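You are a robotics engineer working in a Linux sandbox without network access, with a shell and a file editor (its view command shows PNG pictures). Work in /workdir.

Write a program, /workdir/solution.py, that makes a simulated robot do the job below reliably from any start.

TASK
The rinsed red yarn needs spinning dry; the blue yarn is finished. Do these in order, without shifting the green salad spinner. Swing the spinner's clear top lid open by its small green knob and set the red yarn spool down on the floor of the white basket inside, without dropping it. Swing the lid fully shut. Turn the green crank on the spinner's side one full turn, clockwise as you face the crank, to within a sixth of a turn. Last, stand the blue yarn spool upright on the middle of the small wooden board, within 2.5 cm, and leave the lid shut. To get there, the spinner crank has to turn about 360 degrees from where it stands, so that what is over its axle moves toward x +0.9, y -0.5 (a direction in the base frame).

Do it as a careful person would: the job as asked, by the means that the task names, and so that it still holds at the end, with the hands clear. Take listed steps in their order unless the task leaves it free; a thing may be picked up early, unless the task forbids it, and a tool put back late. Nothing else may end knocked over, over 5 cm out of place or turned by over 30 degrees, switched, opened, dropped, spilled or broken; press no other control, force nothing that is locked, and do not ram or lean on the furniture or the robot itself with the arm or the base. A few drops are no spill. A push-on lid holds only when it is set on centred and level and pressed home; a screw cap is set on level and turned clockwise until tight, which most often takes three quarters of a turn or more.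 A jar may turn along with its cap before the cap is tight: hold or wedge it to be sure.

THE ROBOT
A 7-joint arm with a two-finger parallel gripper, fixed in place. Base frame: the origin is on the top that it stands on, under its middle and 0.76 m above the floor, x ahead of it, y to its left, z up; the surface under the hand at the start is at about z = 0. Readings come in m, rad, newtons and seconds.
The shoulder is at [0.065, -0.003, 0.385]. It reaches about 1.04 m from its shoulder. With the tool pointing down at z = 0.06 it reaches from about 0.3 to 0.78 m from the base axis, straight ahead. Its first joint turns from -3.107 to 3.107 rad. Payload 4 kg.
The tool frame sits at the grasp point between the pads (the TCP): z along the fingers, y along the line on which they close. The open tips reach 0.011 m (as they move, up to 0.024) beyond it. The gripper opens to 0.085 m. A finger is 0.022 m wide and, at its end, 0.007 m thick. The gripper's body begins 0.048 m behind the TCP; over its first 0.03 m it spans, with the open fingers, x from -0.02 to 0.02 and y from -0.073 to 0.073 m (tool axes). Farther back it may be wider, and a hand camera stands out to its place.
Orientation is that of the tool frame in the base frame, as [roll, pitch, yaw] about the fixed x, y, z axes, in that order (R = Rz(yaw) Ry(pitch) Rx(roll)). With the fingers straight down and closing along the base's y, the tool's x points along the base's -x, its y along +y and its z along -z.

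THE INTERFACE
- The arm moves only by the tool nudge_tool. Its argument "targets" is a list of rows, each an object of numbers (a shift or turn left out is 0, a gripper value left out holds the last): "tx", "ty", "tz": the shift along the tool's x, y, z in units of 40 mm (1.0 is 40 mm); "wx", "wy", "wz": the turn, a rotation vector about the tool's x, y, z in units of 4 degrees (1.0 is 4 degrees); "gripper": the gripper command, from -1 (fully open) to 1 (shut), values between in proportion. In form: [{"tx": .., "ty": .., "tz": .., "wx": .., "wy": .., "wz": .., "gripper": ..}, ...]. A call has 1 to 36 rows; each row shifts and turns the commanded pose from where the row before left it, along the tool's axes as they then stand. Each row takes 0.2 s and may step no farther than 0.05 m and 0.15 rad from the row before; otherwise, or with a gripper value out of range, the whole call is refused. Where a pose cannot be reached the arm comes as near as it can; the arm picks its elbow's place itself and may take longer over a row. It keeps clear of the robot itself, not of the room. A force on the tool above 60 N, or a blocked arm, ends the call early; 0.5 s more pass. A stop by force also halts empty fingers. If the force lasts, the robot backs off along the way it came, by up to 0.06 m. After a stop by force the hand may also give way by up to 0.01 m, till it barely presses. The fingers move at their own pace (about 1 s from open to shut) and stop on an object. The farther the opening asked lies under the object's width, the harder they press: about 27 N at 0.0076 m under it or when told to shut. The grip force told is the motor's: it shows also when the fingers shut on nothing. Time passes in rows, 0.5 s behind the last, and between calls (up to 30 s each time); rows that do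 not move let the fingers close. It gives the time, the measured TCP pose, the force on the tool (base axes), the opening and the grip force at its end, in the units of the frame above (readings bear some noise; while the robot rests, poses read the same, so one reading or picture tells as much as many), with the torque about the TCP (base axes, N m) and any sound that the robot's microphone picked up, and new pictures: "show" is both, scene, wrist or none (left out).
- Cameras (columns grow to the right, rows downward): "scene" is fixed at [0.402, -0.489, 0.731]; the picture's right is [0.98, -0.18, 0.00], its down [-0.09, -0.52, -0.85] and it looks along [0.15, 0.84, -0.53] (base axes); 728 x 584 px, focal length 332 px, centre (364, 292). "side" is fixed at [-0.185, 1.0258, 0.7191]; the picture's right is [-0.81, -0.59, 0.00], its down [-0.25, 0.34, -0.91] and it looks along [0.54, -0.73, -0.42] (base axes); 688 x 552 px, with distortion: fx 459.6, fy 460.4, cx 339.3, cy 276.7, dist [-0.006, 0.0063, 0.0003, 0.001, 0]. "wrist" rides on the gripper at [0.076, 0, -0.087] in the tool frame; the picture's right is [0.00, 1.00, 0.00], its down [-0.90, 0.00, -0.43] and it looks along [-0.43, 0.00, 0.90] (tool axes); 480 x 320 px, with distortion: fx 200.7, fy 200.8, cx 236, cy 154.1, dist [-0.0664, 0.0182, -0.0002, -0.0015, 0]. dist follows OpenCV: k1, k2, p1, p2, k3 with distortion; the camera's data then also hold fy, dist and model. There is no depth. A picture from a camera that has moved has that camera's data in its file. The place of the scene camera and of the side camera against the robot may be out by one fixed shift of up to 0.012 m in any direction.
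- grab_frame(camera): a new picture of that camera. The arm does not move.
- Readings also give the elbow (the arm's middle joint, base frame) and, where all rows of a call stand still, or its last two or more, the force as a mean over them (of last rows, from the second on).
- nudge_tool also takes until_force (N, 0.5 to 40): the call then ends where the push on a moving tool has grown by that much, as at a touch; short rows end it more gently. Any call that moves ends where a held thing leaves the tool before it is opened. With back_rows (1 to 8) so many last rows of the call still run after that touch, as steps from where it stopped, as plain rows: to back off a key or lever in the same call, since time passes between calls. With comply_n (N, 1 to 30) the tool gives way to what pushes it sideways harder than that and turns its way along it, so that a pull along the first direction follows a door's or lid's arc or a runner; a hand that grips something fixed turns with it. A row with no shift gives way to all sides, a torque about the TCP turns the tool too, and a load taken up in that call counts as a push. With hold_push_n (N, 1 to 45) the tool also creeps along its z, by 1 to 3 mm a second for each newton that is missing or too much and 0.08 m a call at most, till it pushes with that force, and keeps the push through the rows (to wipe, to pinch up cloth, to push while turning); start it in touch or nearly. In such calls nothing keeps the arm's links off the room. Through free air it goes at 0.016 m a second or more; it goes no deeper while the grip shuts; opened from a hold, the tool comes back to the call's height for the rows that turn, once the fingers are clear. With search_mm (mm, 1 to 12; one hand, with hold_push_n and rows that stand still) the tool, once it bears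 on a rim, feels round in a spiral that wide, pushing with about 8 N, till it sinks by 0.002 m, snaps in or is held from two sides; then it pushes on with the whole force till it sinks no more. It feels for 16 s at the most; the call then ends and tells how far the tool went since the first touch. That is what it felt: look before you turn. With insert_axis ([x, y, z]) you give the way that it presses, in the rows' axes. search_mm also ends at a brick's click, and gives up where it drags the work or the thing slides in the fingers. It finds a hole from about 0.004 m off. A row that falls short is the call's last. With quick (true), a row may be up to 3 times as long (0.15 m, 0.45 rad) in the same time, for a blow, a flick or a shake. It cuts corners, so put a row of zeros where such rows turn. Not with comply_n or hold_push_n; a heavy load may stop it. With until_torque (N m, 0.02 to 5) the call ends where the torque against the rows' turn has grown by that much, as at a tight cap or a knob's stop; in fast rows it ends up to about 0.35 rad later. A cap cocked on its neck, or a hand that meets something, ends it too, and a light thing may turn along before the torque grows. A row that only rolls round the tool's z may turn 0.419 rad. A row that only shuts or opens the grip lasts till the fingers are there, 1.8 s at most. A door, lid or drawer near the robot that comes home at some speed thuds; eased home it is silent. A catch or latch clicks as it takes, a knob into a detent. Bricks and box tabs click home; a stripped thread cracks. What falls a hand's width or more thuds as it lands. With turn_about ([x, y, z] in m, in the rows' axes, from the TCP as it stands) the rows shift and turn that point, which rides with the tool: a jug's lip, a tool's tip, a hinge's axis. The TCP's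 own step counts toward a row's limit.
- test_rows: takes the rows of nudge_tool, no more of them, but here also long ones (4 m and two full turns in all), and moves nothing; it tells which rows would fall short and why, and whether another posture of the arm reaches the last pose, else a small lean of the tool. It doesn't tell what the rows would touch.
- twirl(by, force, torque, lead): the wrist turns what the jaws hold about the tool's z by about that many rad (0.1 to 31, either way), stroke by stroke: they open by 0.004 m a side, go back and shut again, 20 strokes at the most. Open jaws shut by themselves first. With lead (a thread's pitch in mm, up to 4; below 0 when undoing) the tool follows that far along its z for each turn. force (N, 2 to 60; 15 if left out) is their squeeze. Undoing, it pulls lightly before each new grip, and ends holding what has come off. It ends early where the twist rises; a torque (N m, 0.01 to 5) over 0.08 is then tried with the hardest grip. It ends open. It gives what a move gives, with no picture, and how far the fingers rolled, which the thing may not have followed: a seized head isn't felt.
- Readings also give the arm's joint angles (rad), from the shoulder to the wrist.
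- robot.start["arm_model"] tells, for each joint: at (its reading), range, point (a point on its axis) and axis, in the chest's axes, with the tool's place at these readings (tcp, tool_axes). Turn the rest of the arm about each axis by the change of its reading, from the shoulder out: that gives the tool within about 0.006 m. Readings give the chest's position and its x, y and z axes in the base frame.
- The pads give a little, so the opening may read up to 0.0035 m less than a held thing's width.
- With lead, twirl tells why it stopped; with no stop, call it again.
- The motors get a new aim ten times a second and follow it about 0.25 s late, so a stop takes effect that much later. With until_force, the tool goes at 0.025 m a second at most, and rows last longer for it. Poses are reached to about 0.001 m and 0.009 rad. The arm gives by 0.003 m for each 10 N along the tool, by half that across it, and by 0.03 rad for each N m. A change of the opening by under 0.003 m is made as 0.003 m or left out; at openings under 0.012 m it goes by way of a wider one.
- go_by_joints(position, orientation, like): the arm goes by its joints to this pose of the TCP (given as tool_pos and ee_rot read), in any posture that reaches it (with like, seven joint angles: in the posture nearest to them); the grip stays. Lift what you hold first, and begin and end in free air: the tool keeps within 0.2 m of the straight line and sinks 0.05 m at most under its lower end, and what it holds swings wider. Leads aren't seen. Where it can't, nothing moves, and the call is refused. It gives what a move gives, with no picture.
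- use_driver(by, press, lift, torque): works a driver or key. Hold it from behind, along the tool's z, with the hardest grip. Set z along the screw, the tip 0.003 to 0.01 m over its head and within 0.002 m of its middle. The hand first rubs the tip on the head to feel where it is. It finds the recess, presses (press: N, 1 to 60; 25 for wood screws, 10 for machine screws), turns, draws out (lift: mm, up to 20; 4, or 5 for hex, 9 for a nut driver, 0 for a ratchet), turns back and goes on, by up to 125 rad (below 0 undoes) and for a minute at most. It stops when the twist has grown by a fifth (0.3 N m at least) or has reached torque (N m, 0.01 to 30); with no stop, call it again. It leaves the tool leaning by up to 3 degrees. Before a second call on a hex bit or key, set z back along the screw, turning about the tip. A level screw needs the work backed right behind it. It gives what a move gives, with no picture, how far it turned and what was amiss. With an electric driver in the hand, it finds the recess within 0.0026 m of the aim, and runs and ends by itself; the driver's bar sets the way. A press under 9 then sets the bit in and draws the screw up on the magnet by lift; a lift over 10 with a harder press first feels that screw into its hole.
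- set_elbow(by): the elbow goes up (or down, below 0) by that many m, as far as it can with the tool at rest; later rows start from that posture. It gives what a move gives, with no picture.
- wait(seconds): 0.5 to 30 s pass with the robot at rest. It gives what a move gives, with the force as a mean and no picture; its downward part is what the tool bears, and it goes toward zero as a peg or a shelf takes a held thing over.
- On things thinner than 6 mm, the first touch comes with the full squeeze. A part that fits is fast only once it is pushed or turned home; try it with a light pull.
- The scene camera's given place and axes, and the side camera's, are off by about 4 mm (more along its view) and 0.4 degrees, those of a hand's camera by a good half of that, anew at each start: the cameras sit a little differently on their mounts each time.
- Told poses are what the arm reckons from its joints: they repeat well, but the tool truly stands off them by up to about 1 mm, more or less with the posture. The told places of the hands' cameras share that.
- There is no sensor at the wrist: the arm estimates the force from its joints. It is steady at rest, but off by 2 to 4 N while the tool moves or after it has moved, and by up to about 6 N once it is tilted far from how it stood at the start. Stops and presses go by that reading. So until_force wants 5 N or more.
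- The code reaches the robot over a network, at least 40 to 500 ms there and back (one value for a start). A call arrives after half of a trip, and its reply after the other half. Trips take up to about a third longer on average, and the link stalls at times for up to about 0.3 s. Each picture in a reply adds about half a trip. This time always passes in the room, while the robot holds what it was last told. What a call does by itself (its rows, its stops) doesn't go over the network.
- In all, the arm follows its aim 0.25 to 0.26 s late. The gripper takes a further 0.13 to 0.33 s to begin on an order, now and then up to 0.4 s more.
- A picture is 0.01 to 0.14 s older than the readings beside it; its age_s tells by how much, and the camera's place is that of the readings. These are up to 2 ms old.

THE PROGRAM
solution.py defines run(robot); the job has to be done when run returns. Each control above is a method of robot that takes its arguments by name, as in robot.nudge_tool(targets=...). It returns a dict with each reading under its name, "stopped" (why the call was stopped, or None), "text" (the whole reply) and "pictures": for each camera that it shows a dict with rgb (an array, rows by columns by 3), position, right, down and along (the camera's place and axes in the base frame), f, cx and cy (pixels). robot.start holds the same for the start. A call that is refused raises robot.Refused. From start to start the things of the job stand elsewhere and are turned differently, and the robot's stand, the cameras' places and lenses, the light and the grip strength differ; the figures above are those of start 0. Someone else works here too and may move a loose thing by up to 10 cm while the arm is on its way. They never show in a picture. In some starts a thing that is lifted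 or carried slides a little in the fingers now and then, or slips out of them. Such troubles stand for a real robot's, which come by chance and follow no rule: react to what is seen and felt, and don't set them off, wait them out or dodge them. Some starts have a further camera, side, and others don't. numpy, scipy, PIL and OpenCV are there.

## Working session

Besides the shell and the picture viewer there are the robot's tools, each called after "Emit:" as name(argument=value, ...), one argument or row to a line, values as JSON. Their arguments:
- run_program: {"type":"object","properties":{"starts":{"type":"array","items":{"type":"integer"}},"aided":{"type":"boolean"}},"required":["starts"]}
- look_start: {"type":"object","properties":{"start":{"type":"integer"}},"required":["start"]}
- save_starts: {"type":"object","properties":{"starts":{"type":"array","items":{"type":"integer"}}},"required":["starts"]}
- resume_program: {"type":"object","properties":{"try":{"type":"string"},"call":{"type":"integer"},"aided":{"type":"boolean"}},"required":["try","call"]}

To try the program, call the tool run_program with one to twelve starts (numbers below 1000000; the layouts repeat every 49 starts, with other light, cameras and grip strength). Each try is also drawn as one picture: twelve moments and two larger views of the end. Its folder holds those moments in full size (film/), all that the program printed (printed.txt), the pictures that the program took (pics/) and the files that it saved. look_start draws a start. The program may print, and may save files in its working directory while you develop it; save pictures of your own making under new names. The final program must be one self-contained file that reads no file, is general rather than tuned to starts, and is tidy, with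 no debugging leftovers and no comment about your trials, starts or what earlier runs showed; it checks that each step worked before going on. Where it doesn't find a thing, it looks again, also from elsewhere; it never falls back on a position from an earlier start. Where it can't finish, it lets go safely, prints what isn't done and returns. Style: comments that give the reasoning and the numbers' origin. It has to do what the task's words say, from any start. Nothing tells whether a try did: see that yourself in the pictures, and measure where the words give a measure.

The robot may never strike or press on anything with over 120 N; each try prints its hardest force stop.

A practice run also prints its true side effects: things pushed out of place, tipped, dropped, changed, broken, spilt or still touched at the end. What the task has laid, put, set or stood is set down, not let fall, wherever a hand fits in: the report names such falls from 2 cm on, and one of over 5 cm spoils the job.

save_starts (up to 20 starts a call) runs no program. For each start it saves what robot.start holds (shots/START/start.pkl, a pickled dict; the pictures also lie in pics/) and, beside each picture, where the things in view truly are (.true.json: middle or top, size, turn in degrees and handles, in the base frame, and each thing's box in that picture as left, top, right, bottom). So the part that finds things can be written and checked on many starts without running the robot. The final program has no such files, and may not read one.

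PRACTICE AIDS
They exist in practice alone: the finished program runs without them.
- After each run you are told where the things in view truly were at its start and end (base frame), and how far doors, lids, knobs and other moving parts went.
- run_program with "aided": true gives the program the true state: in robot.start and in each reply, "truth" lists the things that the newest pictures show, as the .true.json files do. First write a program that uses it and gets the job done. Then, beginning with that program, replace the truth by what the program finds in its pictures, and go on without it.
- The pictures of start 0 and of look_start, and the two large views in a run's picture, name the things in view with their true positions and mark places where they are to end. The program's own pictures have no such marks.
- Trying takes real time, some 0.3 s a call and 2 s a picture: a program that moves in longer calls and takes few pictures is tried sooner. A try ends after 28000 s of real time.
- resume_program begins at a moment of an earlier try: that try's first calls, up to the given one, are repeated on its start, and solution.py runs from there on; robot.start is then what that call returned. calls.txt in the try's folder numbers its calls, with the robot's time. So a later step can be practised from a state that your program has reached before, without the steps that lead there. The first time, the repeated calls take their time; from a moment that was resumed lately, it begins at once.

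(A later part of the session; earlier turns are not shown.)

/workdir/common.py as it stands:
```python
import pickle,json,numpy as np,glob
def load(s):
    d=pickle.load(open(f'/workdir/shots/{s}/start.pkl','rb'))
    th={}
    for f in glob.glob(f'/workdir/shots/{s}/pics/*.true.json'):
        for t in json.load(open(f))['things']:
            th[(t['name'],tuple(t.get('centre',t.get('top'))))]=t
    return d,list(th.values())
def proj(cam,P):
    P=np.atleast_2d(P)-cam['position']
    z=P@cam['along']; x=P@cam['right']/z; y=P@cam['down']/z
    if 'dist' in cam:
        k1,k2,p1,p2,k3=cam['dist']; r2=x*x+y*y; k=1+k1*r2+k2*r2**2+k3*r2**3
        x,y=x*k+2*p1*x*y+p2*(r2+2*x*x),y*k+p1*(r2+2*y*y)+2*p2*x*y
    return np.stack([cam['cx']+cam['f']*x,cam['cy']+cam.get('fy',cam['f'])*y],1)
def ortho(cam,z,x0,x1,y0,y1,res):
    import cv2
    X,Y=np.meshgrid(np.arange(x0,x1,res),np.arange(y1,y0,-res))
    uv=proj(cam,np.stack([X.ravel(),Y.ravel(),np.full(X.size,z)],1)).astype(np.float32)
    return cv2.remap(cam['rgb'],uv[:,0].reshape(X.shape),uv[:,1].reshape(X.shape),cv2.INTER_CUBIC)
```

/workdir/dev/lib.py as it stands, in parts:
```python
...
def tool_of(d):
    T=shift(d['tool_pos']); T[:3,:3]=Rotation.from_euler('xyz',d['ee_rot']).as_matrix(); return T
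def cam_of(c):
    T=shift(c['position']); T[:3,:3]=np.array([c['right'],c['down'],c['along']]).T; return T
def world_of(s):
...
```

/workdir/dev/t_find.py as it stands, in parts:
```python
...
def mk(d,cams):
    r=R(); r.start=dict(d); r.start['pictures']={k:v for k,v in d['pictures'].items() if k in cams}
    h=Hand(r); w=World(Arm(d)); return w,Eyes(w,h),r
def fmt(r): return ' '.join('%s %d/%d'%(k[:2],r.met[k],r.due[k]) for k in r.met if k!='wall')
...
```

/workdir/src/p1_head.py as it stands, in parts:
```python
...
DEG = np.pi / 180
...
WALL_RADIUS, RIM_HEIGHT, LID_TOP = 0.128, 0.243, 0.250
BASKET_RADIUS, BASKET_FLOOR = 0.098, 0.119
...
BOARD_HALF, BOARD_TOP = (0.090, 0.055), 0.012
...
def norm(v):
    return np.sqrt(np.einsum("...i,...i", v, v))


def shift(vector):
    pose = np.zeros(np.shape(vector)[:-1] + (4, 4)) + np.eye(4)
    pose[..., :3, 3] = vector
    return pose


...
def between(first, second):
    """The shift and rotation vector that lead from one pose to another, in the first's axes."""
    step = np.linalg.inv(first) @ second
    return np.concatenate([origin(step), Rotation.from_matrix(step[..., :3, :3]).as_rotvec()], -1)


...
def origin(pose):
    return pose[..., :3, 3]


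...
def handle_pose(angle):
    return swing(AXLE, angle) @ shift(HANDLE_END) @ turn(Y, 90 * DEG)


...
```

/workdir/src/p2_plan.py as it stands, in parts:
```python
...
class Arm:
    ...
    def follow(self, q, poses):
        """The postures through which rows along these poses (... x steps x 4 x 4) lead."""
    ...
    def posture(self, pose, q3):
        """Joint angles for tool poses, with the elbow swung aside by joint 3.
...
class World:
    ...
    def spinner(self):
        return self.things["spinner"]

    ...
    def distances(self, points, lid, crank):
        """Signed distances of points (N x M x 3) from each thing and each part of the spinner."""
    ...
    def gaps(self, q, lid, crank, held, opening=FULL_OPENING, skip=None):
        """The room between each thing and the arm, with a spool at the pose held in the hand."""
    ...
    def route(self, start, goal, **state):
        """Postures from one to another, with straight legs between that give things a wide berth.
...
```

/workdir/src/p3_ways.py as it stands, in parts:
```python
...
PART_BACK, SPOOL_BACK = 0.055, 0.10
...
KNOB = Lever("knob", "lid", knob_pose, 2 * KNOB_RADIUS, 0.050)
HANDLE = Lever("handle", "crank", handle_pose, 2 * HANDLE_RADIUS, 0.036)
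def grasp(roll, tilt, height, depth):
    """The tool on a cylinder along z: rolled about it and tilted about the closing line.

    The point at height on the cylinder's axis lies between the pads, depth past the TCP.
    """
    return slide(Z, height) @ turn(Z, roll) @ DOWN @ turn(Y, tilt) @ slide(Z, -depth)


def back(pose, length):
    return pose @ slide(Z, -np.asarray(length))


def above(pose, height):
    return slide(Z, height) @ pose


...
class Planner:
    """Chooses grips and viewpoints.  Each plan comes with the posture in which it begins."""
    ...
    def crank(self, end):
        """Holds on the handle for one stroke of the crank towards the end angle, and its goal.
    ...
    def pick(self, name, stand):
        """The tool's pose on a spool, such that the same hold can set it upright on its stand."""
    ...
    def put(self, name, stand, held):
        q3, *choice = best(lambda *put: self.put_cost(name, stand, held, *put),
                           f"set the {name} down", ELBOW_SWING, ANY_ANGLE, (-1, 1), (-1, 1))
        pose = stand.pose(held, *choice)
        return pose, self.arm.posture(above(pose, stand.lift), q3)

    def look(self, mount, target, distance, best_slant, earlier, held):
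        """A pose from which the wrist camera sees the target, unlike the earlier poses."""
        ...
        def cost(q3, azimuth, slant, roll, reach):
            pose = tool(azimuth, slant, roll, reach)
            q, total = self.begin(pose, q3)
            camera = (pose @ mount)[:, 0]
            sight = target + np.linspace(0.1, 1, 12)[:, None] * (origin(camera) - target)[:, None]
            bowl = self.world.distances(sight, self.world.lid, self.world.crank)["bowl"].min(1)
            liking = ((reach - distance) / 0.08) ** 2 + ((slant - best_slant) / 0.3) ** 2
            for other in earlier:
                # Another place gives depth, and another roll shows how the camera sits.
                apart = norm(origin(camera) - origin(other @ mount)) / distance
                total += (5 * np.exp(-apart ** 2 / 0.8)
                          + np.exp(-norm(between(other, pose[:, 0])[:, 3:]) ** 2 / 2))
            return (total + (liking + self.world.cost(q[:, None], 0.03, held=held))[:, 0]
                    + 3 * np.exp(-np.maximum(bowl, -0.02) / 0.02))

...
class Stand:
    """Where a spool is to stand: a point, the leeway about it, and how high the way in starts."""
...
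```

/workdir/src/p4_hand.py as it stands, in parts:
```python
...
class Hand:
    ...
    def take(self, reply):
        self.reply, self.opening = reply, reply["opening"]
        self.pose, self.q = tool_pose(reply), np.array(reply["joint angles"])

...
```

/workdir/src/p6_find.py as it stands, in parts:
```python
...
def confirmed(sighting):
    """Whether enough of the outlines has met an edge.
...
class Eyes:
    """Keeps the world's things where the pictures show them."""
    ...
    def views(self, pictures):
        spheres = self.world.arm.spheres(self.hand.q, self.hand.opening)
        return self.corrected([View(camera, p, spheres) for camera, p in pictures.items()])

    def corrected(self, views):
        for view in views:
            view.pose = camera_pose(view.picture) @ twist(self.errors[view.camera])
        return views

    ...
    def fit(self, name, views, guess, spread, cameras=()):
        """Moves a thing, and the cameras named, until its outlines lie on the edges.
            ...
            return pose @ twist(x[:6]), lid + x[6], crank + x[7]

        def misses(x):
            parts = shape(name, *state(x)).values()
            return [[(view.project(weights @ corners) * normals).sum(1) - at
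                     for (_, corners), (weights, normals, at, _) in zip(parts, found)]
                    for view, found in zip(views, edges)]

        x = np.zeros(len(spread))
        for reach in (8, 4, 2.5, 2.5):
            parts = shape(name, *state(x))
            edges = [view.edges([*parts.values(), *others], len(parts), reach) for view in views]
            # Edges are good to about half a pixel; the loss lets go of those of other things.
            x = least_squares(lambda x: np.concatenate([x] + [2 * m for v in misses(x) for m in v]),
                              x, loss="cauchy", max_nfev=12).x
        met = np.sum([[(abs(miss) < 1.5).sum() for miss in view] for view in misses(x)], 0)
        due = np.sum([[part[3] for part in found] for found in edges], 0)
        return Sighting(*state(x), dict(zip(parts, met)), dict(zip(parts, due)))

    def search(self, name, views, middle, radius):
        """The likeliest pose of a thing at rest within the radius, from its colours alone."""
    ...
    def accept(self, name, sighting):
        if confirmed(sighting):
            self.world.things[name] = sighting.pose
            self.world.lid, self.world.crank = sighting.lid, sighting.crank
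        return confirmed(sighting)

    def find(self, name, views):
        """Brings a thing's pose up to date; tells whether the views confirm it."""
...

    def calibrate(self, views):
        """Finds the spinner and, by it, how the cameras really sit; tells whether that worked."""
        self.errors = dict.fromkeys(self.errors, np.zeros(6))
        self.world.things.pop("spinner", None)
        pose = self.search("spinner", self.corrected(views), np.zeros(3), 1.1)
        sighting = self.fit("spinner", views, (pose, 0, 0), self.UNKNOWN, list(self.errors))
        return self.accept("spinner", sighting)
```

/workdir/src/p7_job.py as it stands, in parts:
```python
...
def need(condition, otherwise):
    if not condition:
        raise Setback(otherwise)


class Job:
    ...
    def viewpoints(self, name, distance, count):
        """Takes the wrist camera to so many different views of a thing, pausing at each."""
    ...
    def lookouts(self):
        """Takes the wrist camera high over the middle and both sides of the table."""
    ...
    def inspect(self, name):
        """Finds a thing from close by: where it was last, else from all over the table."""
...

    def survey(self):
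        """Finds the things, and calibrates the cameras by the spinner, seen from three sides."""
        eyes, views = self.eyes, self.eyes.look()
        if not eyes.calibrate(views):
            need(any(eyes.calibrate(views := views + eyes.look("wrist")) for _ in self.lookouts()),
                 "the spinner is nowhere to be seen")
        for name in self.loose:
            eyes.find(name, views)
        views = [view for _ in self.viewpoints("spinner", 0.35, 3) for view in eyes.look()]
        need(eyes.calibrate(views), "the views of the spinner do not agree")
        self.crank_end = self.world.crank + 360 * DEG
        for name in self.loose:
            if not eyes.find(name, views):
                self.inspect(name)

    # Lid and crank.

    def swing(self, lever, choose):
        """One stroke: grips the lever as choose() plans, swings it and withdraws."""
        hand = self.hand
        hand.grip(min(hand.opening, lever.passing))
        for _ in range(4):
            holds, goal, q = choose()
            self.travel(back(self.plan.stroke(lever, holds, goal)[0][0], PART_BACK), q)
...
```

```bash
cd /workdir && python - <<'E'
p='src/p6_find.py'; s=open(p).read()
s=s.replace('''        x = np.zeros(len(spread))
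        for reach in (8, 4, 2.5, 2.5):
''','''        x = np.concatenate([np.zeros(8)] + [self.errors[camera] for camera in cameras])
        x[8:] /= spread[8:]
        for reach in (8, 4, 2.5, 2.5):
''')
open(p,'w').write(s)
E
cat > dev/t_cal.py <<'E'
from t_find import *
import pickle
from PIL import Image
def shots(run):
    L=pickle.load(open(f'/workdir/runs/{run}/shots.pkl','rb')); F=sorted(glob.glob(f'/workdir/runs/{run}/pics/*.png'))
    for k in ('scene','side','wrist'):
        f=[x for x in F if x.endswith(k+'.png')]; p=[r['pictures'][k] for n,t,r in L if k in r['pictures']]
        for a,b in zip(f,p): b['rgb']=np.array(Image.open(a).convert('RGB')); b['file']=a
    return L
def groups(L,e,cams):
    G=[]
    for n,t,rep in L[1:]:
        (c,p),=rep['pictures'].items()
        if c=='scene': G.append([])
        if c in cams: e.hand.take(rep); G[-1]+=e.views(rep['pictures'])
    return G
U=np.r_[[1000]*3,[1/DEG]*3]
if __name__=='__main__':
  for s in map(int,sys.argv[1:]):
    L=shots(f'014_start{s}'); _,true=world_of(s)
    for cams in (['scene','wrist','side'],['scene','wrist']):
        w,e,r=mk(L[0][2],cams); G=groups(L,e,cams); V=G[0]; e.calibrate(V); out=[(between(true.spinner,w.spinner)*U)[[0,1,2,5]].round(1)]
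        for g in G[1:]:
            V=V+[v for v in g if v.camera=='wrist']
            t=e.fit('spinner',e.corrected(V),(w.spinner,0,w.crank),Eyes.UNKNOWN,list(e.errors)); ok=e.accept('spinner',t)
            out.append((between(true.spinner,t.pose)*U)[[0,1,2,5]].round(1))
        print(s,len(cams),*out,fmt(t),(e.errors['wrist']*U).round(1),flush=True)
E
cd dev; (python t_cal.py 0 1 2 3 4 6 > /tmp/a.txt 2>&1 & python t_cal.py 7 9 10 11 12 13 > /tmp/b.txt 2>&1; wait); cat /tmp/a.txt /tmp/b.txt
```

```text
0 3 [-0.4 -4.6  5.2 -0.1] [-1.3 -1.5  2.9 -0.3] [-1.3 -1.9  2.4 -0.2] [-1.9 -1.7 -1.1  0.1] [-1.4 -1.2 -0.5  0.1] bo 101/101 hi 117/200 ge 43/100 kn 140/140 ha 93/93 [-0.9 -1.   0.1 -0.5  0.7  0.3]
0 2 [-5.3 -5.7  5.4  0.6] [-1.1 -1.5  3.  -0.3] [-1.3 -1.9  2.2 -0.2] [-1.9 -1.7 -1.1  0.1] [-1.4 -1.2 -0.6  0.1] bo 62/62 hi 107/177 ge 40/82 kn 128/128 ha 79/79 [-0.9 -1.   0.1 -0.5  0.7  0.3]
1 3 [ 0.7  1.  -3.4 -0.2] [ 1.4  1.7 -0.7 -0.1] [ 1.5  1.2  0.4 -0.2] [ 1.4  1.2 -0.1 -0.2] [ 1.4  1.2 -0.3 -0.2] bo 78/85 hi 199/234 ge 61/114 kn 130/130 ha 85/87 [ 4.   0.9 -3.3  0.1  0.3  0.2]
1 2 [ 0.  -1.6 -3.9 -0.1] [ 1.7  1.2 -2.  -0. ] [ 1.5  1.1  0.1 -0.2] [ 1.4  1.2 -0.2 -0.2] [ 1.4  1.1 -0.3 -0.2] bo 39/45 hi 173/208 ge 53/99 kn 118/118 ha 68/70 [ 4.   0.9 -3.3  0.1  0.3  0.1]
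2 3 [4.  0.7 5.7 0.2] [ 0.7  0.3  1.2 -0.1] [ 0.2  0.3  0.2 -0. ] [ 0.2  0.3 -0.4 -0.2] [ 0.3  0.8 -0.7 -0.2] bo 96/99 hi 195/264 ge 39/104 kn 136/143 ha 114/121 [-0.   0.5  0.8 -0.2  0.4  0.1]
2 2 [ 0.7  1.4  5.8 -0.2] [-1.  -0.1  1.3 -0.3] [ 0.1  0.5  0.7 -0.1] [ 0.1  0.3 -0.4 -0.3] [ 0.3  0.9 -0.7 -0.2] bo 56/59 hi 188/229 ge 37/75 kn 121/123 ha 96/96 [-0.1  0.5  0.8 -0.2  0.4  0.1]
3 3 [-1.5 -1.   1.8  0.1] [-0.8 -4.2  2.8 -0. ] [-1.4 -1.2 -1.8 -0. ] [-0.7 -1.  -0.6  0.2] [-1.1 -1.  -0.6  0.1] bo 84/96 hi 180/252 ge 52/108 kn 142/143 ha 101/102 [-4.3  0.9  2.2  0.   0.6  0. ]
3 2 [-1.9  0.   1.5  0.1] [-1.3 -3.9  2.6 -0.1] [-1.5 -1.2 -1.8 -0.1] [-0.7 -1.  -0.6  0.2] [-1.1 -1.  -0.6  0.1] bo 49/60 hi 169/226 ge 38/91 kn 127/128 ha 80/81 [-4.3  0.9  2.2  0.   0.6  0. ]
4 3 [ 1.1 -1.9 -1.1 -0.2] [ 4.4 -2.4 -3.4  0.1] [ 0.7 -0.  -1.3 -0.3] [ 0.4  0.  -1.2 -0.1] [ 0.7  0.  -0.9 -0.1] bo 134/134 hi 208/242 ge 78/122 kn 126/133 ha 134/136 [ 1.3 -0.  -6.1 -0.7 -0.2  0. ]
4 2 [ 1.  -2.7 -1.6 -0.2] [ 5.5 -3.4 -4.   0.3] [ 0.7 -0.  -1.4 -0.3] [ 0.4  0.  -1.2 -0.1] [ 0.7  0.  -0.9 -0.1] bo 98/98 hi 191/208 ge 58/96 kn 107/113 ha 104/106 [ 1.3 -0.  -6.1 -0.7 -0.2  0. ]
6 3 [-12.5  -6.1  14.5   0.1] [-3.2 -1.6  3.9  0.2] [-2.9 -0.9  1.1  0. ] [-2.4 -1.   0.5 -0. ] [-1.9 -1.  -0.1 -0. ] bo 132/143 hi 75/151 ge 15/66 kn 113/127 ha 56/60 [-1.8  0.   3.6 -0.1 -0.   0.3]
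6 2 [-7.3 -1.1  7.2  0.3] [-3.2 -1.3  3.7  0.3] [-2.8 -1.   1.   0.1] [-2.4 -1.   0.4  0. ] [-1.9 -1.  -0.1 -0. ] bo 92/103 hi 61/122 ge 15/43 kn 97/111 ha 40/43 [-1.8  0.   3.6 -0.1 -0.   0.3]
7 3 [-0.1  1.7 -1.4 -0.3] [-2.1  4.8 -1.6  0.3] [1.4 7.3 1.4 1. ] [-0.3  0.1  0.3 -0.3] [-0.3  0.1 -0.1 -0.3] bo 110/113 hi 163/245 ge 20/69 kn 139/140 ha 36/36 [-0.1  2.3 -4.7 -0.1 -0.   0.1]
7 2 [-0.8  0.2 -2.3 -0.6] [-2.9  7.8 -3.1  0.6] [1.4 7.9 1.3 1.2] [-0.3  0.1  0.3 -0.3] [-0.3  0.1 -0.1 -0.3] bo 76/78 hi 149/215 ge 12/50 kn 123/124 ha 8/8 [-0.1  2.4 -4.7 -0.1 -0.   0.1]
9 3 [ 1.9 -2.7  6.1  0.1] [-2.6 -2.2  1.9  0. ] [0.3 0.2 7.7 0.2] [0.1 0.3 5.5 0.1] [ 0.1  0.1 -0.6 -0. ] bo 92/96 hi 131/238 ge 77/124 kn 148/149 ha 77/80 [ 0.3  0.8  0.4 -0.   0.1  0.2]
9 2 [ 3.2 -3.6  5.3  0.2] [-2.5 -2.3  1.8  0. ] [0.3 0.2 8.4 0.3] [0.1 0.3 5.4 0.1] [ 0.2  0.1 -0.6 -0. ] bo 55/59 hi 118/208 ge 64/103 kn 131/132 ha 51/54 [0.3 0.9 0.4 0.  0.1 0.2]
10 3 [-1.5 -2.5  3.3  0.2] [-1.  -0.7  2.6  0.1] [-0.1 -1.9  2.4 -0.2] [ 0.3 -1.8  0.2 -0.1] [ 0.6 -1.8  0.2  0.1] bo 119/120 hi 118/186 ge 42/99 kn 143/143 ha 74/78 [-0.6 -1.6 -0.1 -0.2 -0.   0.1]
10 2 [-1.  -2.   2.   0.1] [-1.2 -0.7  1.9 -0.1] [-0.1 -1.9  2.5 -0.3] [ 0.3 -1.8  0.1 -0.1] [ 0.6 -1.8  0.2  0.1] bo 79/80 hi 103/158 ge 37/77 kn 127/127 ha 57/59 [-0.6 -1.6 -0.1 -0.2 -0.   0.1]
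11 3 [ 8.5  1.9 -0.8 -0.7] [ 1.3 -1.4 -2.  -0.4] [-0.7  0.7  0.3 -0.1] [-0.7  0.7  0.4 -0.2] [-0.7  0.7  0.  -0.2] bo 97/103 hi 197/255 ge 32/58 kn 141/141 ha 52/52 [ 0.5  0.6 -4.5 -0.6  0.2  0. ]
11 2 [ 8.8  2.6 -1.  -0.5] [ 0.4 -0.9 -2.7 -0.2] [-0.7  0.8  0.1 -0. ] [-0.7  0.7  0.4 -0.1] [-0.7  0.7  0.  -0.2] bo 61/65 hi 171/229 ge 25/46 kn 125/125 ha 29/29 [ 0.4  0.6 -4.5 -0.6  0.2  0. ]
12 3 [-0.3 -2.8 -3.6 -0.2] [-2.4  1.4 -3.9 -0.1] [-1.  -0.5  0.9 -0.3] [-1.1 -0.6  0.8 -0.2] [-1.  -0.7 -0.1 -0.2] bo 72/72 hi 128/217 ge 34/75 kn 141/141 ha 54/58 [ 0.5  0.2 -3.7  0.   0.2  0.1]
12 2 [-0.2 -2.8 -3.7 -0.1] [-2.5  1.7 -4.4 -0.1] [-1.  -0.5  0.9 -0.3] [-1.1 -0.6  0.8 -0.2] [-1.  -0.7 -0.1 -0.2] bo 35/35 hi 118/194 ge 25/61 kn 128/128 ha 34/38 [ 0.5  0.2 -3.7  0.   0.2  0. ]
13 3 [ 3.7 -3.3 -0.7 -0.5] [-4.1 -0.8 -1.2 -0.6] [-1.1 -1.6 -0.9 -0.2] [-0.5 -0.7  1.  -0.2] [-0.4 -1.1 -0.1 -0.1] bo 103/115 hi 227/243 ge 57/98 kn 133/133 ha 107/109 [-1.7  2.2 -5.5 -0.1  0.4  0. ]
13 2 [ 3.7 -3.8 -2.1 -0.4] [-5.  -0.9 -1.7 -0.8] [-1.  -1.6 -1.  -0.2] [-0.5 -0.7  1.  -0.2] [-0.4 -1.1 -0.1 -0.1] bo 64/74 hi 198/214 ge 49/85 kn 113/114 ha 79/81 [-1.7  2.2 -5.5 -0.1  0.4  0. ]
```

```bash
cd /workdir && python - <<'E'
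p='src/p3_ways.py'; s=open(p).read()
old=s[s.index("                # Another place gives depth"):s.index("            return (total + (liking")]
new='''                # Another place gives depth, and another lean shows how the camera sits.
                apart = norm(origin(camera) - origin(other @ mount)) / distance
                lean = norm(pose[:, 0, 2, :3] - other[2, :3])
                total += 4 * np.exp(-apart ** 2 / 0.8) + 2 * np.exp(-lean ** 2 / 0.5)
'''
s=s.replace(old,new); open(p,'w').write(s)
p='src/p6_find.py'; s=open(p).read()
old=s[s.index("    def calibrate"):]
new='''    def calibrate(self, views):
        """Fits the spinner and, by it, how the cameras really sit; tells whether that worked."""
        world = self.world
        pose = (world.spinner if "spinner" in world.things
                else self.search("spinner", self.corrected(views), np.zeros(3), 1.1))
        before = dict(self.errors)
        sighting = self.fit("spinner", views, (pose, 0, world.crank), self.UNKNOWN, list(before))
        if not confirmed(sighting):
            self.errors = before
        return self.accept("spinner", sighting)
'''
s=s.replace(old,new); open(p,'w').write(s)
p='src/p7_job.py'; s=open(p).read()
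old=s[s.index("    def survey"):s.index("    # Lid and crank.")]
new='''    def survey(self):
        """Finds the things, and calibrates the cameras by the spinner, seen from four sides."""
        eyes, views = self.eyes, self.eyes.look()
        self.world.things.pop("spinner", None)
        if not eyes.calibrate(views):
            need(any(eyes.calibrate(views := views + eyes.look("wrist")) for _ in self.lookouts()),
                 "the spinner is nowhere to be seen")
        for name in self.loose:
            eyes.find(name, views)
        for _ in self.viewpoints("spinner", 0.3, 4):
            views += eyes.look()
            need(eyes.calibrate(views), "the views of the spinner do not agree")
        self.crank_end = self.world.crank + 360 * DEG
        for name in self.loose:
            if not eyes.find(name, views):
                self.inspect(name)

'''
s=s.replace(old,new); open(p,'w').write(s)
E
cd dev; sed -i "s/V=V+\[v for v in g if v.camera=='wrist'\]/V=V+g; t0=time.time()/; s/print(s,len(cams),\*out/print(s,len(cams),'%.1fs'%(time.time()-t0),*out/" t_cal.py; (python t_cal.py 0 1 2 3 4 6 > /tmp/a.txt 2>&1 & python t_cal.py 7 9 10 11 12 13 > /tmp/b.txt 2>&1; wait); cat /tmp/a.txt /tmp/b.txt; cat t_plan1.py
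```

```text
0 3 11.5s [-0.4 -4.6  5.2 -0.1] [-1.2 -1.7  3.  -0.3] [-1.3 -1.9  2.4 -0.2] [-1.9 -1.7 -1.1  0.1] [-1.4 -1.2 -0.5  0.1] bo 345/345 hi 265/399 ge 78/248 kn 249/249 ha 269/269 [-0.9 -1.   0.1 -0.5  0.7  0.3]
0 2 5.0s [-5.3 -5.7  5.4  0.6] [-1.  -1.8  3.  -0.2] [-1.3 -1.9  2.2 -0.2] [-1.9 -1.7 -1.2  0.1] [-1.4 -1.2 -0.6  0.1] bo 155/155 hi 210/279 ge 59/158 kn 190/190 ha 199/199 [-1.  -0.9  0.  -0.5  0.7  0.3]
1 3 4.2s [ 0.7  1.  -3.4 -0.2] [ 1.1  1.8 -0.3 -0. ] [ 1.5  1.2  0.8 -0.3] [ 1.5  1.3  0.4 -0.2] [ 1.4  1.3 -0.1 -0.2] bo 381/388 hi 412/446 ge 154/242 kn 226/226 ha 240/242 [ 3.6  1.2 -3.6  0.1  0.3  0.3]
1 2 1.2s [ 0.  -1.6 -3.9 -0.1] [ 1.5  1.1 -1.9  0.1] [ 1.5  1.2  0.7 -0.2] [ 1.5  1.2  0.1 -0.2] [ 1.4  1.2 -0.1 -0.2] bo 186/194 hi 281/316 ge 113/167 kn 166/166 ha 156/157 [ 3.8  1.  -3.5  0.1  0.3  0.2]
2 3 4.2s [4.  0.7 5.7 0.2] [ 1.   0.4  1.2 -0. ] [0.2 0.3 0.1 0. ] [ 0.2  0.2 -0.6 -0.2] [ 0.3  0.9 -0.6 -0.1] bo 302/304 hi 274/483 ge 71/289 kn 246/277 ha 274/308 [-0.2  0.7  0.7 -0.2  0.4  0.1]
2 2 2.0s [ 0.7  1.4  5.8 -0.2] [-0.1  0.   1.3 -0.2] [ 0.1  0.4  0.4 -0.1] [ 0.2  0.3 -0.4 -0.2] [ 0.3  0.9 -0.6 -0.2] bo 102/104 hi 243/308 ge 58/144 kn 176/177 ha 183/183 [-0.3  0.8  0.6 -0.2  0.4  0.1]
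3 3 3.4s [-1.5 -1.   1.8  0.1] [-0.9 -4.1  2.7 -0. ] [-1.4 -1.2 -1.5 -0. ] [-0.7 -1.  -0.6  0.2] [-1.1 -1.  -0.7  0.1] bo 334/348 hi 292/424 ge 127/204 kn 249/250 ha 245/246 [-4.2  0.8  2.2  0.   0.6  0. ]
3 2 1.4s [-1.9  0.   1.5  0.1] [-1.3 -3.8  2.5 -0.1] [-1.4 -1.2 -1.2 -0.1] [-0.7 -1.  -0.6  0.2] [-1.1 -1.  -0.7  0.1] bo 153/168 hi 237/294 ge 59/120 kn 174/175 ha 140/141 [-4.2  0.7  2.2 -0.   0.6  0. ]
4 3 5.0s [ 1.1 -1.9 -1.1 -0.2] [ 4.4 -2.2 -3.4  0.1] [ 0.7 -0.  -1.4 -0.3] [ 0.4  0.  -1.2 -0.1] [ 0.7  0.1 -0.9 -0.1] bo 434/434 hi 390/498 ge 203/305 kn 251/261 ha 329/339 [ 1.2 -0.  -6.2 -0.7 -0.2  0.1]
4 2 5.1s [ 1.  -2.7 -1.6 -0.2] [ 5.6 -3.5 -4.   0.3] [ 0.7 -0.  -1.6 -0.3] [ 0.4  0.  -1.3 -0.1] [ 0.7  0.1 -0.9 -0.1] bo 254/254 hi 311/328 ge 106/175 kn 156/161 ha 179/189 [ 1.2 -0.  -6.2 -0.7 -0.2  0.1]
6 3 4.3s [-12.5  -6.1  14.5   0.1] [-3.2 -1.5  3.9  0.2] [-2.9 -0.9  1.1  0. ] [-2.4 -1.   0.5 -0. ] [-1.9 -1.  -0.1 -0. ] bo 383/394 hi 151/315 ge 32/200 kn 199/213 ha 159/170 [-1.8  0.   3.6 -0.1 -0.   0.3]
6 2 1.8s [-7.3 -1.1  7.2  0.3] [-3.2 -1.2  3.6  0.3] [-2.8 -1.   1.   0.1] [-2.3 -1.   0.4  0. ] [-1.9 -1.  -0.   0. ] bo 187/198 hi 99/199 ge 32/88 kn 134/149 ha 79/85 [-1.9 -0.1  3.5 -0.1 -0.   0.3]
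7 3 6.3s [-0.1  1.7 -1.4 -0.3] [-2.   4.8 -1.6  0.3] [1.2 6.3 2.2 0.9] [-0.3  0.1  0.3 -0.3] [-0.3  0.1 -0.1 -0.3] bo 374/381 hi 252/441 ge 59/209 kn 251/252 ha 180/180 [-0.1  2.3 -4.7 -0.1 -0.   0.1]
7 2 3.1s [-0.8  0.2 -2.3 -0.6] [-2.9  7.7 -3.1  0.6] [1.4 7.9 1.3 1.2] [-0.3  0.1  0.3 -0.3] [-0.3  0.1 -0.1 -0.3] bo 204/206 hi 183/291 ge 12/114 kn 171/172 ha 40/40 [-0.1  2.4 -4.7 -0.1 -0.   0.1]
9 3 7.3s [ 1.9 -2.7  6.1  0.1] [-2.6 -2.2  2.   0.1] [0.3 0.2 7.8 0.2] [0.1 0.3 5.5 0.1] [ 0.1  0.1 -0.8 -0.1] bo 376/379 hi 226/454 ge 192/280 kn 272/273 ha 257/260 [ 0.3  0.5  0.4 -0.   0.1  0.2]
9 2 4.7s [ 3.2 -3.6  5.3  0.2] [-2.5 -2.3  1.8  0. ] [0.3 0.2 8.4 0.3] [0.1 0.3 5.4 0.1] [ 0.1  0.1 -0.7 -0.1] bo 191/195 hi 161/304 ge 124/175 kn 187/188 ha 127/130 [0.3 0.7 0.4 0.  0.1 0.2]
10 3 5.5s [-1.5 -2.5  3.3  0.2] [-0.9 -0.8  2.6  0. ] [ 0.  -1.9  2.  -0.3] [ 0.3 -1.8  0.2 -0.1] [ 0.6 -1.8  0.2  0.1] bo 403/404 hi 223/382 ge 107/247 kn 255/255 ha 198/210 [-0.6 -1.6 -0.1 -0.2 -0.   0.1]
10 2 2.0s [-1.  -2.   2.   0.1] [-1.1 -0.8  2.  -0.1] [ 0.1 -1.9  1.8 -0.3] [ 0.3 -1.8  0.1 -0.1] [ 0.6 -1.8  0.1  0. ] bo 203/204 hi 151/242 ge 76/137 kn 175/175 ha 113/115 [-0.5 -1.7 -0.1 -0.2 -0.   0.1]
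11 3 4.2s [ 8.5  1.9 -0.8 -0.7] [ 1.3 -1.4 -2.1 -0.4] [-0.7  0.7  0.2 -0.1] [-0.7  0.7  0.4 -0.1] [-0.7  0.7  0.  -0.2] bo 377/390 hi 337/447 ge 112/174 kn 257/257 ha 240/240 [ 0.5  0.6 -4.5 -0.6  0.2  0. ]
11 2 3.7s [ 8.8  2.6 -1.  -0.5] [ 0.3 -0.9 -2.8 -0.2] [-0.7  0.8  0.1 -0. ] [-0.7  0.7  0.4 -0.1] [-0.7  0.7 -0.  -0.2] bo 197/201 hi 207/317 ge 72/119 kn 177/177 ha 115/115 [ 0.4  0.6 -4.5 -0.6  0.2  0. ]
12 3 5.8s [-0.3 -2.8 -3.6 -0.2] [-2.3  1.3 -3.8 -0.2] [-1.  -0.5  0.8 -0.3] [-1.1 -0.6  0.7 -0.2] [-1.  -0.7 -0.1 -0.2] bo 360/360 hi 196/389 ge 89/193 kn 241/241 ha 182/190 [ 0.6  0.3 -3.7  0.   0.2  0.1]
12 2 2.3s [-0.2 -2.8 -3.7 -0.1] [-2.4  1.6 -4.3 -0.1] [-1.  -0.5  0.9 -0.3] [-1.1 -0.6  0.7 -0.2] [-1.  -0.7 -0.1 -0.2] bo 175/175 hi 146/274 ge 43/118 kn 176/176 ha 82/90 [ 0.5  0.2 -3.7  0.   0.2  0. ]
13 3 5.5s [ 3.7 -3.3 -0.7 -0.5] [-4.3 -0.7 -1.3 -0.7] [-1.1 -1.6 -0.9 -0.3] [-0.6 -0.7  1.  -0.2] [-0.4 -1.1 -0.2 -0.2] bo 408/431 hi 429/444 ge 120/186 kn 245/245 ha 335/337 [-1.6  2.1 -5.4 -0.1  0.4  0. ]
13 2 2.7s [ 3.7 -3.8 -2.1 -0.4] [-5.  -0.9 -1.6 -0.8] [-1.  -1.6 -1.  -0.2] [-0.5 -0.7  0.9 -0.2] [-0.4 -1.1 -0.2 -0.1] bo 211/226 hi 283/298 ge 76/121 kn 162/162 ha 195/197 [-1.6  2.2 -5.4 -0.1  0.4  0. ]
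from lib import *
_search=search; last=[0]
def search(*a,**k):
    r=_search(*a,**k); last[0]=r; return r
import lib; lib.search=search
def dg(v): return np.round(np.array(v)/DEG).astype(int)
for s in map(int,sys.argv[1:]):
    d,w=world_of(s); T=tool_of(d); mount=np.linalg.inv(T)@cam_of(d['pictures']['wrist']); out=[]; t0=time.time(); Q=np.array(d['joint angles'])
    pl=lambda:Planner(w,Q)
    def go(P,q,then=(),**k):
        global Q
        e=between(P,w.arm.pose(q)); assert norm(e[:3])<.003 and norm(e[3:])<.02,e
        r=w.route(Q,q,**k); Q=q
        for leg in then: Q=w.arm.follow(Q,leg)[-1]
        return len(r)-1
    def attempt(f):
        try: f()
        except Unfinished as e: out.append('!!!! %s %s %.0f'%(e,last[0][0],last[0][1]))
    def looks():
        e=[]
        for i in range(3):
            P,q=pl().look(mount,origin(w.spinner)+.2*Z,.35,e); e.append(P); out.append('L%.1f/%d'%(last[0][1],go(P,q)))
    def lid(op):
        st,q,goal=pl().lid(op); st=w.spinner@st; c=last[0]
        out.append('lid%s %.1f/%d'%(dg(c[0][[0,1,2,3,5]]),c[1],go(back(st[0],PART_BACK),q,[st,back(st[-1:],PART_BACK)],opening=KNOB_PASS))); w.lid=goal
    def carry(name,stand):
        go(*pl().look(mount,origin(w.things[name]),.25))
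        P,q,held=pl().pick(name,stand); c=last[0]; n=go(back(P,SPOOL_BACK),q,[P[None],above(P[None],.08)]); del w.things[name]
        P,q=pl().put(name,stand,held); n2=go(above(P,stand.lift),q,[above(P,np.linspace(stand.lift,0,5)),back(P[None],.1)],held=held,opening=.06); w.things[name]=P@held
        out.append('%s q3 %d tilt %d %.1f/%d/%d'%(name[:3],dg(c[0][0]),dg(c[0][3]),c[1],n,n2))
    def crank():
        o=[]
        try:
          while w.crank<2*np.pi-.05:
            st,q,end=pl().crank(2*np.pi-w.crank); st=w.spinner@st; c=last[0]
            n=go(back(st[0],PART_BACK),q,[st,back(st[-1:],PART_BACK)],opening=HANDLE_PASS); w.crank=end; o.append('%d(%d,%.1f/%d)'%(dg(end),dg(c[0][2]),c[1],n))
        finally: out.append('\n     crank '+' '.join(o))
    attempt(looks); attempt(lambda:lid(True)); w.lid=max(w.lid,86*DEG)
    attempt(lambda:carry('red spool',Stand(origin(w.spinner)+BASKET_FLOOR*Z,.025,.15))); w.things.pop('red spool',0)
    attempt(lambda:lid(False)); w.lid=0.; attempt(crank)
    attempt(lambda:carry('blue spool',Stand(origin(w.things['board'])+BOARD_TOP*Z,0,.08)))
    print(s,'%.0fs'%(time.time()-t0),' '.join(out),flush=True)
```

```bash
cd /workdir/dev && cat > t_plan1.py <<'E'
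from lib import *
import lib
_best=best; last=[0]; _search=search; seen=[]
def search(*a,**k):
    r=_search(*a,**k); seen.append(r); return r
def best(*a):
    seen.clear()
    try: return _best(*a)
    finally: last[0]=min(seen,key=lambda r:r[1])
lib.search=search; lib.best=best
def dg(v): return np.round(np.array(v)/DEG).astype(int)
def test(s,d,w,parts):
    T=tool_of(d); mount=np.linalg.inv(T)@cam_of(d['pictures']['wrist']); out=[]; t0=time.time(); Q=[np.array(d['joint angles'])]
    pl=lambda:Planner(w,Q[0])
    def go(P,q,then=(),**k):
        e=between(P,w.arm.pose(q)); assert norm(e[:3])<.003 and norm(e[3:])<.02,e
        r=w.route(Q[0],q,**k); Q[0]=q
        for leg in then: Q[0]=w.arm.follow(Q[0],leg)[-1]
        return len(r)-1
    def attempt(f):
        try: f()
        except Setback as e: out.append('!!!! %s %s %.0f'%(e,last[0][0],last[0][1]))
    def looks():
        e=[]
        for i in range(4):
            P,q=pl().look(mount,origin(w.spinner)+LID_TOP*Z,.3,50*DEG,e,None); e.append(P); out.append('L%.1f/%d'%(last[0][1],go(P,q)))
    def stroke(lever,holds,goal,q):
        st,_=pl().stroke(lever,holds,goal)
        n=go(back(st[0],PART_BACK),q,[st,back(st[-1:],PART_BACK)],opening=lever.passing); setattr(w,lever.moves,goal); return n
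    def lid(op):
        p=pl().lid(op); c=last[0]; out.append('lid%s %.1f/%d'%(dg(c[0][:5]),c[1],stroke(KNOB,*p)))
    def carry(name,stand):
        go(*pl().look(mount,origin(w.things[name]),.3,25*DEG,[],None))
        P,q,held=pl().pick(name,stand); c=last[0]; n=go(back(P,SPOOL_BACK),q,[P[None],above(P[None],.08)]); del w.things[name]
        P,q=pl().put(name,stand,held); n2=go(above(P,stand.lift),q,[above(P,np.linspace(stand.lift,0,5)),back(P[None],.1)],held=held,opening=.06); w.things[name]=P@held
        out.append('%s q3 %d tilt %d %.1f/%d/%d'%(name[:3],dg(c[0][0]),dg(c[0][3]),c[1],n,n2))
    def crank():
        o=[]
        try:
          while w.crank<2*np.pi-10*DEG and len(o)<30:
            p=pl().crank(2*np.pi); c=last[0]; n=stroke(HANDLE,*p); o.append('%d(%d,%.1f/%d)'%(dg(p[1]),dg(c[0][3]),c[1],n))
        finally: out.append('\n     crank '+' '.join(o))
    if 'l' in parts: attempt(looks)
    if 'k' in parts: attempt(lambda:lid(True))
    w.lid=max(w.lid,86*DEG)
    if 's' in parts: attempt(lambda:carry('red spool',Stand(origin(w.spinner)+BASKET_FLOOR*Z,.025,.15)))
    w.things.pop('red spool',0)
    if 'k' in parts: attempt(lambda:lid(False))
    w.lid=0.
    if 'c' in parts: attempt(crank)
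    if 's' in parts: attempt(lambda:carry('blue spool',Stand(origin(w.things['board'])+BOARD_TOP*Z,0,.08)))
    print(s,'%.0fs'%(time.time()-t0),' '.join(out),flush=True)
if __name__=='__main__':
    for s in map(int,sys.argv[2:]): test(s,*world_of(s),sys.argv[1])
E
(python t_plan1.py c 6 10 > /tmp/a.txt 2>&1 & python t_plan1.py c 23 32 > /tmp/b.txt 2>&1; wait); cat /tmp/a.txt /tmp/b.txt; python - <<'E'
from lib import *
for s in range(36):
    d,w=world_of(s); h=origin(w.spinner@shift([.186,0,.094]))-w.arm.shoulder; 
    print(s,w.arm.shoulder,origin(w.spinner),'yaw',round(np.arctan2(w.spinner[1,0],w.spinner[0,0])/DEG),'axle rel',h,'%.2f'%norm(h[:2]))
E
```

```text
6 23s 
     crank 14(106,6.6/3) 25(106,4.8/2) 60(107,2.8/2) 104(110,1.7/3) 140(111,1.9/2) 166(108,2.4/2) 188(105,3.0/2) 204(105,3.8/1) 218(105,4.4/1) 229(104,5.0/1) 248(104,5.7/1) 256(103,7.8/2) 269(137,7.0/4) 278(137,6.9/1) 286(136,7.1/1) 294(135,7.7/1) !!!! the arm has no room to turn the crank [ 0.543  5.348  0.886  2.335 -0.001] 390
10 5s 
     crank 38(95,3.2/3) 80(99,1.8/3) 130(106,1.3/3) 187(97,2.0/3) 232(95,3.0/3) 262(93,3.4/3) 279(94,3.8/2) 307(94,3.6/2) 315(95,4.5/1) 349(95,4.4/2) 360(95,2.2/2)
23 5s 
     crank 38(87,3.0/3) 98(53,0.7/2) 150(-66,1.1/2) 205(50,1.3/2) 253(49,1.8/2) 287(77,2.9/2) 344(77,2.6/2) 360(82,1.9/2)
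32 10s 
     crank 58(50,1.7/2) 118(52,0.7/2) 167(78,1.5/2) 207(78,1.6/3) 245(-64,2.0/2) 257(-60,3.9/2) 265(74,5.2/2) !!!! the arm has no room to turn the crank [-0.028  4.767  2.594  1.229  0.   ] 274
0 [0.06  0.    0.385] [0.549 0.036 0.   ] yaw -118 axle rel [ 0.401 -0.129 -0.291] 0.42
1 [0.06  0.    0.385] [0.353 0.377 0.   ] yaw -161 axle rel [ 0.117  0.316 -0.291] 0.34
2 [ 0.06  -0.     0.385] [0.461 0.328 0.   ] yaw 126 axle rel [ 0.291  0.478 -0.291] 0.56
3 [0.06  0.    0.385] [ 0.352 -0.112  0.   ] yaw 84 axle rel [ 0.31   0.073 -0.291] 0.32
4 [ 0.06  -0.     0.385] [0.584 0.171 0.   ] yaw 134 axle rel [ 0.393  0.304 -0.291] 0.50
5 [ 0.06  -0.     0.385] [0.494 0.265 0.   ] yaw -161 axle rel [ 0.258  0.205 -0.291] 0.33
6 [ 0.06  -0.     0.385] [0.615 0.224 0.3  ] yaw 3 axle rel [0.741 0.235 0.009] 0.78
7 [ 0.06  -0.     0.385] [0.442 0.221 0.   ] yaw 32 axle rel [ 0.541  0.318 -0.291] 0.63
8 [ 0.06  -0.     0.385] [0.596 0.345 0.3  ] yaw -123 axle rel [0.435 0.189 0.009] 0.47
9 [0.06  0.    0.385] [0.438 0.188 0.   ] yaw -38 axle rel [ 0.525  0.073 -0.291] 0.53
10 [ 0.06  -0.     0.385] [ 0.611 -0.048  0.   ] yaw -24 axle rel [ 0.721 -0.122 -0.291] 0.73
11 [0.06  0.    0.385] [0.441 0.083 0.   ] yaw -29 axle rel [ 0.543 -0.008 -0.291] 0.54
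12 [ 0.06  -0.     0.385] [0.449 0.192 0.   ] yaw 6 axle rel [ 0.574  0.211 -0.291] 0.61
13 [ 0.06  -0.     0.385] [0.67  0.174 0.   ] yaw 131 axle rel [ 0.487  0.314 -0.291] 0.58
14 [0.06  0.    0.385] [0.733 0.339 0.   ] yaw -153 axle rel [ 0.507  0.256 -0.291] 0.57
15 [0.06  0.    0.385] [0.424 0.015 0.   ] yaw 125 axle rel [ 0.257  0.167 -0.291] 0.31
16 [ 0.06  -0.     0.385] [0.528 0.161 0.   ] yaw 131 axle rel [ 0.345  0.301 -0.291] 0.46
17 [0.06  0.    0.385] [0.433 0.019 0.   ] yaw 25 axle rel [ 0.542  0.097 -0.291] 0.55
18 [ 0.06  -0.     0.385] [0.531 0.088 0.   ] yaw 64 axle rel [ 0.552  0.255 -0.291] 0.61
19 [0.06  0.    0.385] [0.482 0.015 0.   ] yaw -11 axle rel [ 0.605 -0.02  -0.291] 0.61
20 [0.06  0.    0.385] [0.478 0.061 0.   ] yaw 56 axle rel [ 0.522  0.215 -0.291] 0.56
21 [ 0.06  -0.     0.385] [0.549 0.085 0.   ] yaw 41 axle rel [ 0.628  0.208 -0.291] 0.66
22 [0.06  0.    0.385] [0.437 0.103 0.   ] yaw 30 axle rel [ 0.538  0.196 -0.291] 0.57
23 [0.06  0.    0.385] [0.34  0.127 0.   ] yaw 154 axle rel [ 0.113  0.207 -0.291] 0.24
24 [0.06  0.    0.385] [0.569 0.291 0.   ] yaw -175 axle rel [ 0.324  0.275 -0.291] 0.42
25 [0.06  0.    0.385] [0.466 0.642 0.   ] yaw -161 axle rel [ 0.23   0.582 -0.291] 0.63
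26 [0.06  0.    0.385] [0.657 0.294 0.   ] yaw -177 axle rel [ 0.411  0.284 -0.291] 0.50
27 [0.06  0.    0.385] [0.406 0.154 0.   ] yaw 95 axle rel [ 0.33   0.34  -0.291] 0.47
28 [0.06  0.    0.385] [0.522 0.062 0.   ] yaw -43 axle rel [ 0.598 -0.065 -0.291] 0.60
29 [0.06  0.    0.385] [0.339 0.393 0.   ] yaw -61 axle rel [ 0.369  0.231 -0.291] 0.44
30 [ 0.06  -0.     0.385] [0.412 0.124 0.   ] yaw 37 axle rel [ 0.5    0.237 -0.291] 0.55
31 [0.06  0.    0.385] [0.334 0.346 0.   ] yaw -37 axle rel [ 0.422  0.234 -0.291] 0.48
32 [ 0.06  -0.     0.385] [0.316 0.214 0.   ] yaw 163 axle rel [ 0.078  0.268 -0.291] 0.28
33 [0.06  0.    0.385] [0.306 0.202 0.   ] yaw 106 axle rel [ 0.195  0.381 -0.291] 0.43
34 [0.06  0.    0.385] [0.457 0.034 0.   ] yaw 17 axle rel [ 0.575  0.088 -0.291] 0.58
35 [0.06  0.    0.385] [0.394 0.165 0.   ] yaw 123 axle rel [ 0.233  0.321 -0.291] 0.40
```

```bash
cd /workdir/dev && cat > t_static.py <<'E'
from lib import *
s=int(sys.argv[1]); d,w=world_of(s); w.things.pop('red spool'); print(np.array(d['arm_model']['range']).T,w.arm.lengths)
for a in map(float,sys.argv[2:]):
    w.crank=a*DEG
    def pose(roll,tilt,height,depth): return w.spinner@handle_pose(w.crank)@grasp(roll,tilt,height,depth)
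    def cost(q3,*h):
        q=w.arm.posture(pose(*h),q3); return w.cost(q,opening=.036,skip='handle')[:,0]
    c,t=search(cost,[-2,-np.pi,-2.6,-.03,.012],[2,np.pi,2.6,0,.016],60000)
    P=pose(*c[1:]); q=w.arm.posture(P[None],c[:1]); 
    names=[k for k in w.distances(np.zeros((1,1,3)),0,0) if k!='handle']+['plate','mast','column']
    g=w.gaps(q,np.zeros(1),np.array([w.crank]),None,.036,'handle')[0]
    print(a,c,'%.1f'%t,'z',(np.linalg.inv(w.spinner)@P)[:3,2],q[0],{n:round(x*1000) for n,x in zip(names,g) if x<.015},flush=True)
E
(python t_static.py 6 0 280 295 305 315 330 345 > /tmp/a.txt 2>&1 & python t_static.py 32 255 265 275 285 295 305 315 330 345 > /tmp/b.txt 2>&1; wait); cat /tmp/a.txt /tmp/b.txt
```

```text
[[-3.054 -2.199 -3.054  0.035 -3.054 -2.042 -3.054]
 [ 3.054  2.199  3.054  2.531  3.054  2.042  3.054]] [0.421 0.314 0.31 ]
0.0 [-0.198 -2.275  1.85   0.     0.016] 1.0 z [ 0.275  0.733 -0.622] [-0.054  1.155 -0.199  0.506 -0.707  1.253  0.077] {'table': 2, 'bowl': 12}
280.0 [1.295 0.579 2.369 0.    0.015] 1.1 z [ 0.716 -0.642 -0.275] [ 0.917  1.389  1.296  0.361  0.003  1.276 -0.129] {'bowl': 2}
295.0 [1.4   0.918 2.34  0.    0.015] 1.4 z [ 0.696 -0.637 -0.333] [ 0.901  1.403  1.401  0.341 -0.17   1.301 -0.138] {'bowl': 0}
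305.0 [ 0.184 -2.756  1.784  0.     0.016] 2.2 z [ 0.211  0.953 -0.219] [-0.002  1.333  0.184  0.417 -1.548  1.455  0.199] {'table': 10, 'bowl': 8, 'gear': 1, 'crank': 11, 'blue spool': 6}
315.0 [ 0.016 -2.666  1.795 -0.     0.016] 1.5 z [ 0.222  0.929 -0.297] [-0.031  1.297  0.016  0.445 -1.309  1.391  0.196] {'table': 9, 'bowl': 8, 'gear': 5, 'blue spool': 11}
330.0 [ 0.366 -2.566  1.808  0.     0.016] 1.1 z [ 0.235  0.866 -0.442] [ 0.046  1.246  0.366  0.461 -1.471  1.443  0.176] {'table': 8, 'bowl': 9, 'gear': 11}
345.0 [-0.617 -2.382  1.823 -0.001  0.016] 1.1 z [ 0.249  0.826 -0.505] [-0.144  1.258 -0.616  0.475 -0.453  1.221  0.039] {'table': 2, 'bowl': 11}
[[-3.054 -2.199 -3.054  0.035 -3.054 -2.042 -3.054]
 [ 3.054  2.199  3.054  2.531  3.054  2.042  3.054]] [0.421 0.314 0.31 ]
255.0 [-0.69   1.886  1.054  0.     0.016] 0.1 z [-0.494  0.474 -0.729] [ 1.307  1.049 -0.681  1.935  0.695  1.287  0.507] {'plate': 15}
265.0 [-0.595  2.296  1.195  0.     0.016] 0.3 z [-0.367  0.675 -0.64 ] [ 1.238  1.14  -0.589  1.774  0.53   1.359  0.826] {'plate': 9}
275.0 [-0.134  2.974  1.336 -0.007  0.016] 0.6 z [-0.233  0.941 -0.245] [ 1.391  1.399 -0.132  1.365  0.131  1.713  1.425] {'plate': 5}
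285.0 [-0.502  0.479 -0.248 -0.003  0.014] 157.5 z [-0.969  0.24   0.053] [ 1.806  1.701 -0.498  1.419  0.784  1.993 -1.701] {'table': 2, 'plate': -4, 'mast': 0}
295.0 [ 0.285 -2.737  1.279  0.     0.016] 135.1 z [-0.287  0.957 -0.03 ] [ 1.656  1.632  0.287  1.114 -0.122  1.963  1.798] {'table': 0, 'plate': -2, 'mast': 13}
305.0 [ 0.074  0.449 -1.27   0.     0.016] 1.9 z [-0.296  0.943 -0.154] [ 1.551  1.549  0.076  1.173  0.015  1.834 -1.537] {'table': 3, 'plate': 0}
315.0 [-0.479 -3.087  1.276  0.     0.016] 0.5 z [-0.291  0.712 -0.639] [ 1.245  1.237 -0.475  1.656  0.482  1.304  0.962] {'plate': 5}
330.0 [-0.635 -2.967  1.243  0.     0.016] 0.2 z [-0.322  0.608 -0.725] [ 1.179  1.243 -0.629  1.729  0.682  1.262  0.738] {'table': 13}
345.0 [-0.812 -2.968  1.186  0.     0.016] 0.3 z [-0.375  0.391 -0.841] [ 1.134  1.23  -0.801  1.909  0.997  1.207  0.335] {'table': 12}
```

Emit:
look_start(
  start=32,
)

```text
t: 0.0
tool_pos: [0.377, 0.0047, 0.5811]
ee_rot: [-3.142, 0.001, -3.141]
ft_force: [0.0, 0.0, 0.0]
wrist_torque: [0.0, 0.0, 0.0]
opening: 0.0852
finger_force: 0.1
joint angles: [1.922, -0.391, 1.29, 1.292, 0.403, 1.934, 2.639]
elbow: [0.123, -0.142, 0.776]
chest position: [-0.0001, -0.0001, 0.3848]
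chest axes: [[1.0, 0.0004, 0.0], [-0.0004, 1.0, 0.0], [0.0, 0.0, 1.0]]
pictures: runs/015_start32/pics/000_scene.png, runs/015_start32/pics/000_wrist.png, runs/015_start32/pics/000_side.png
```

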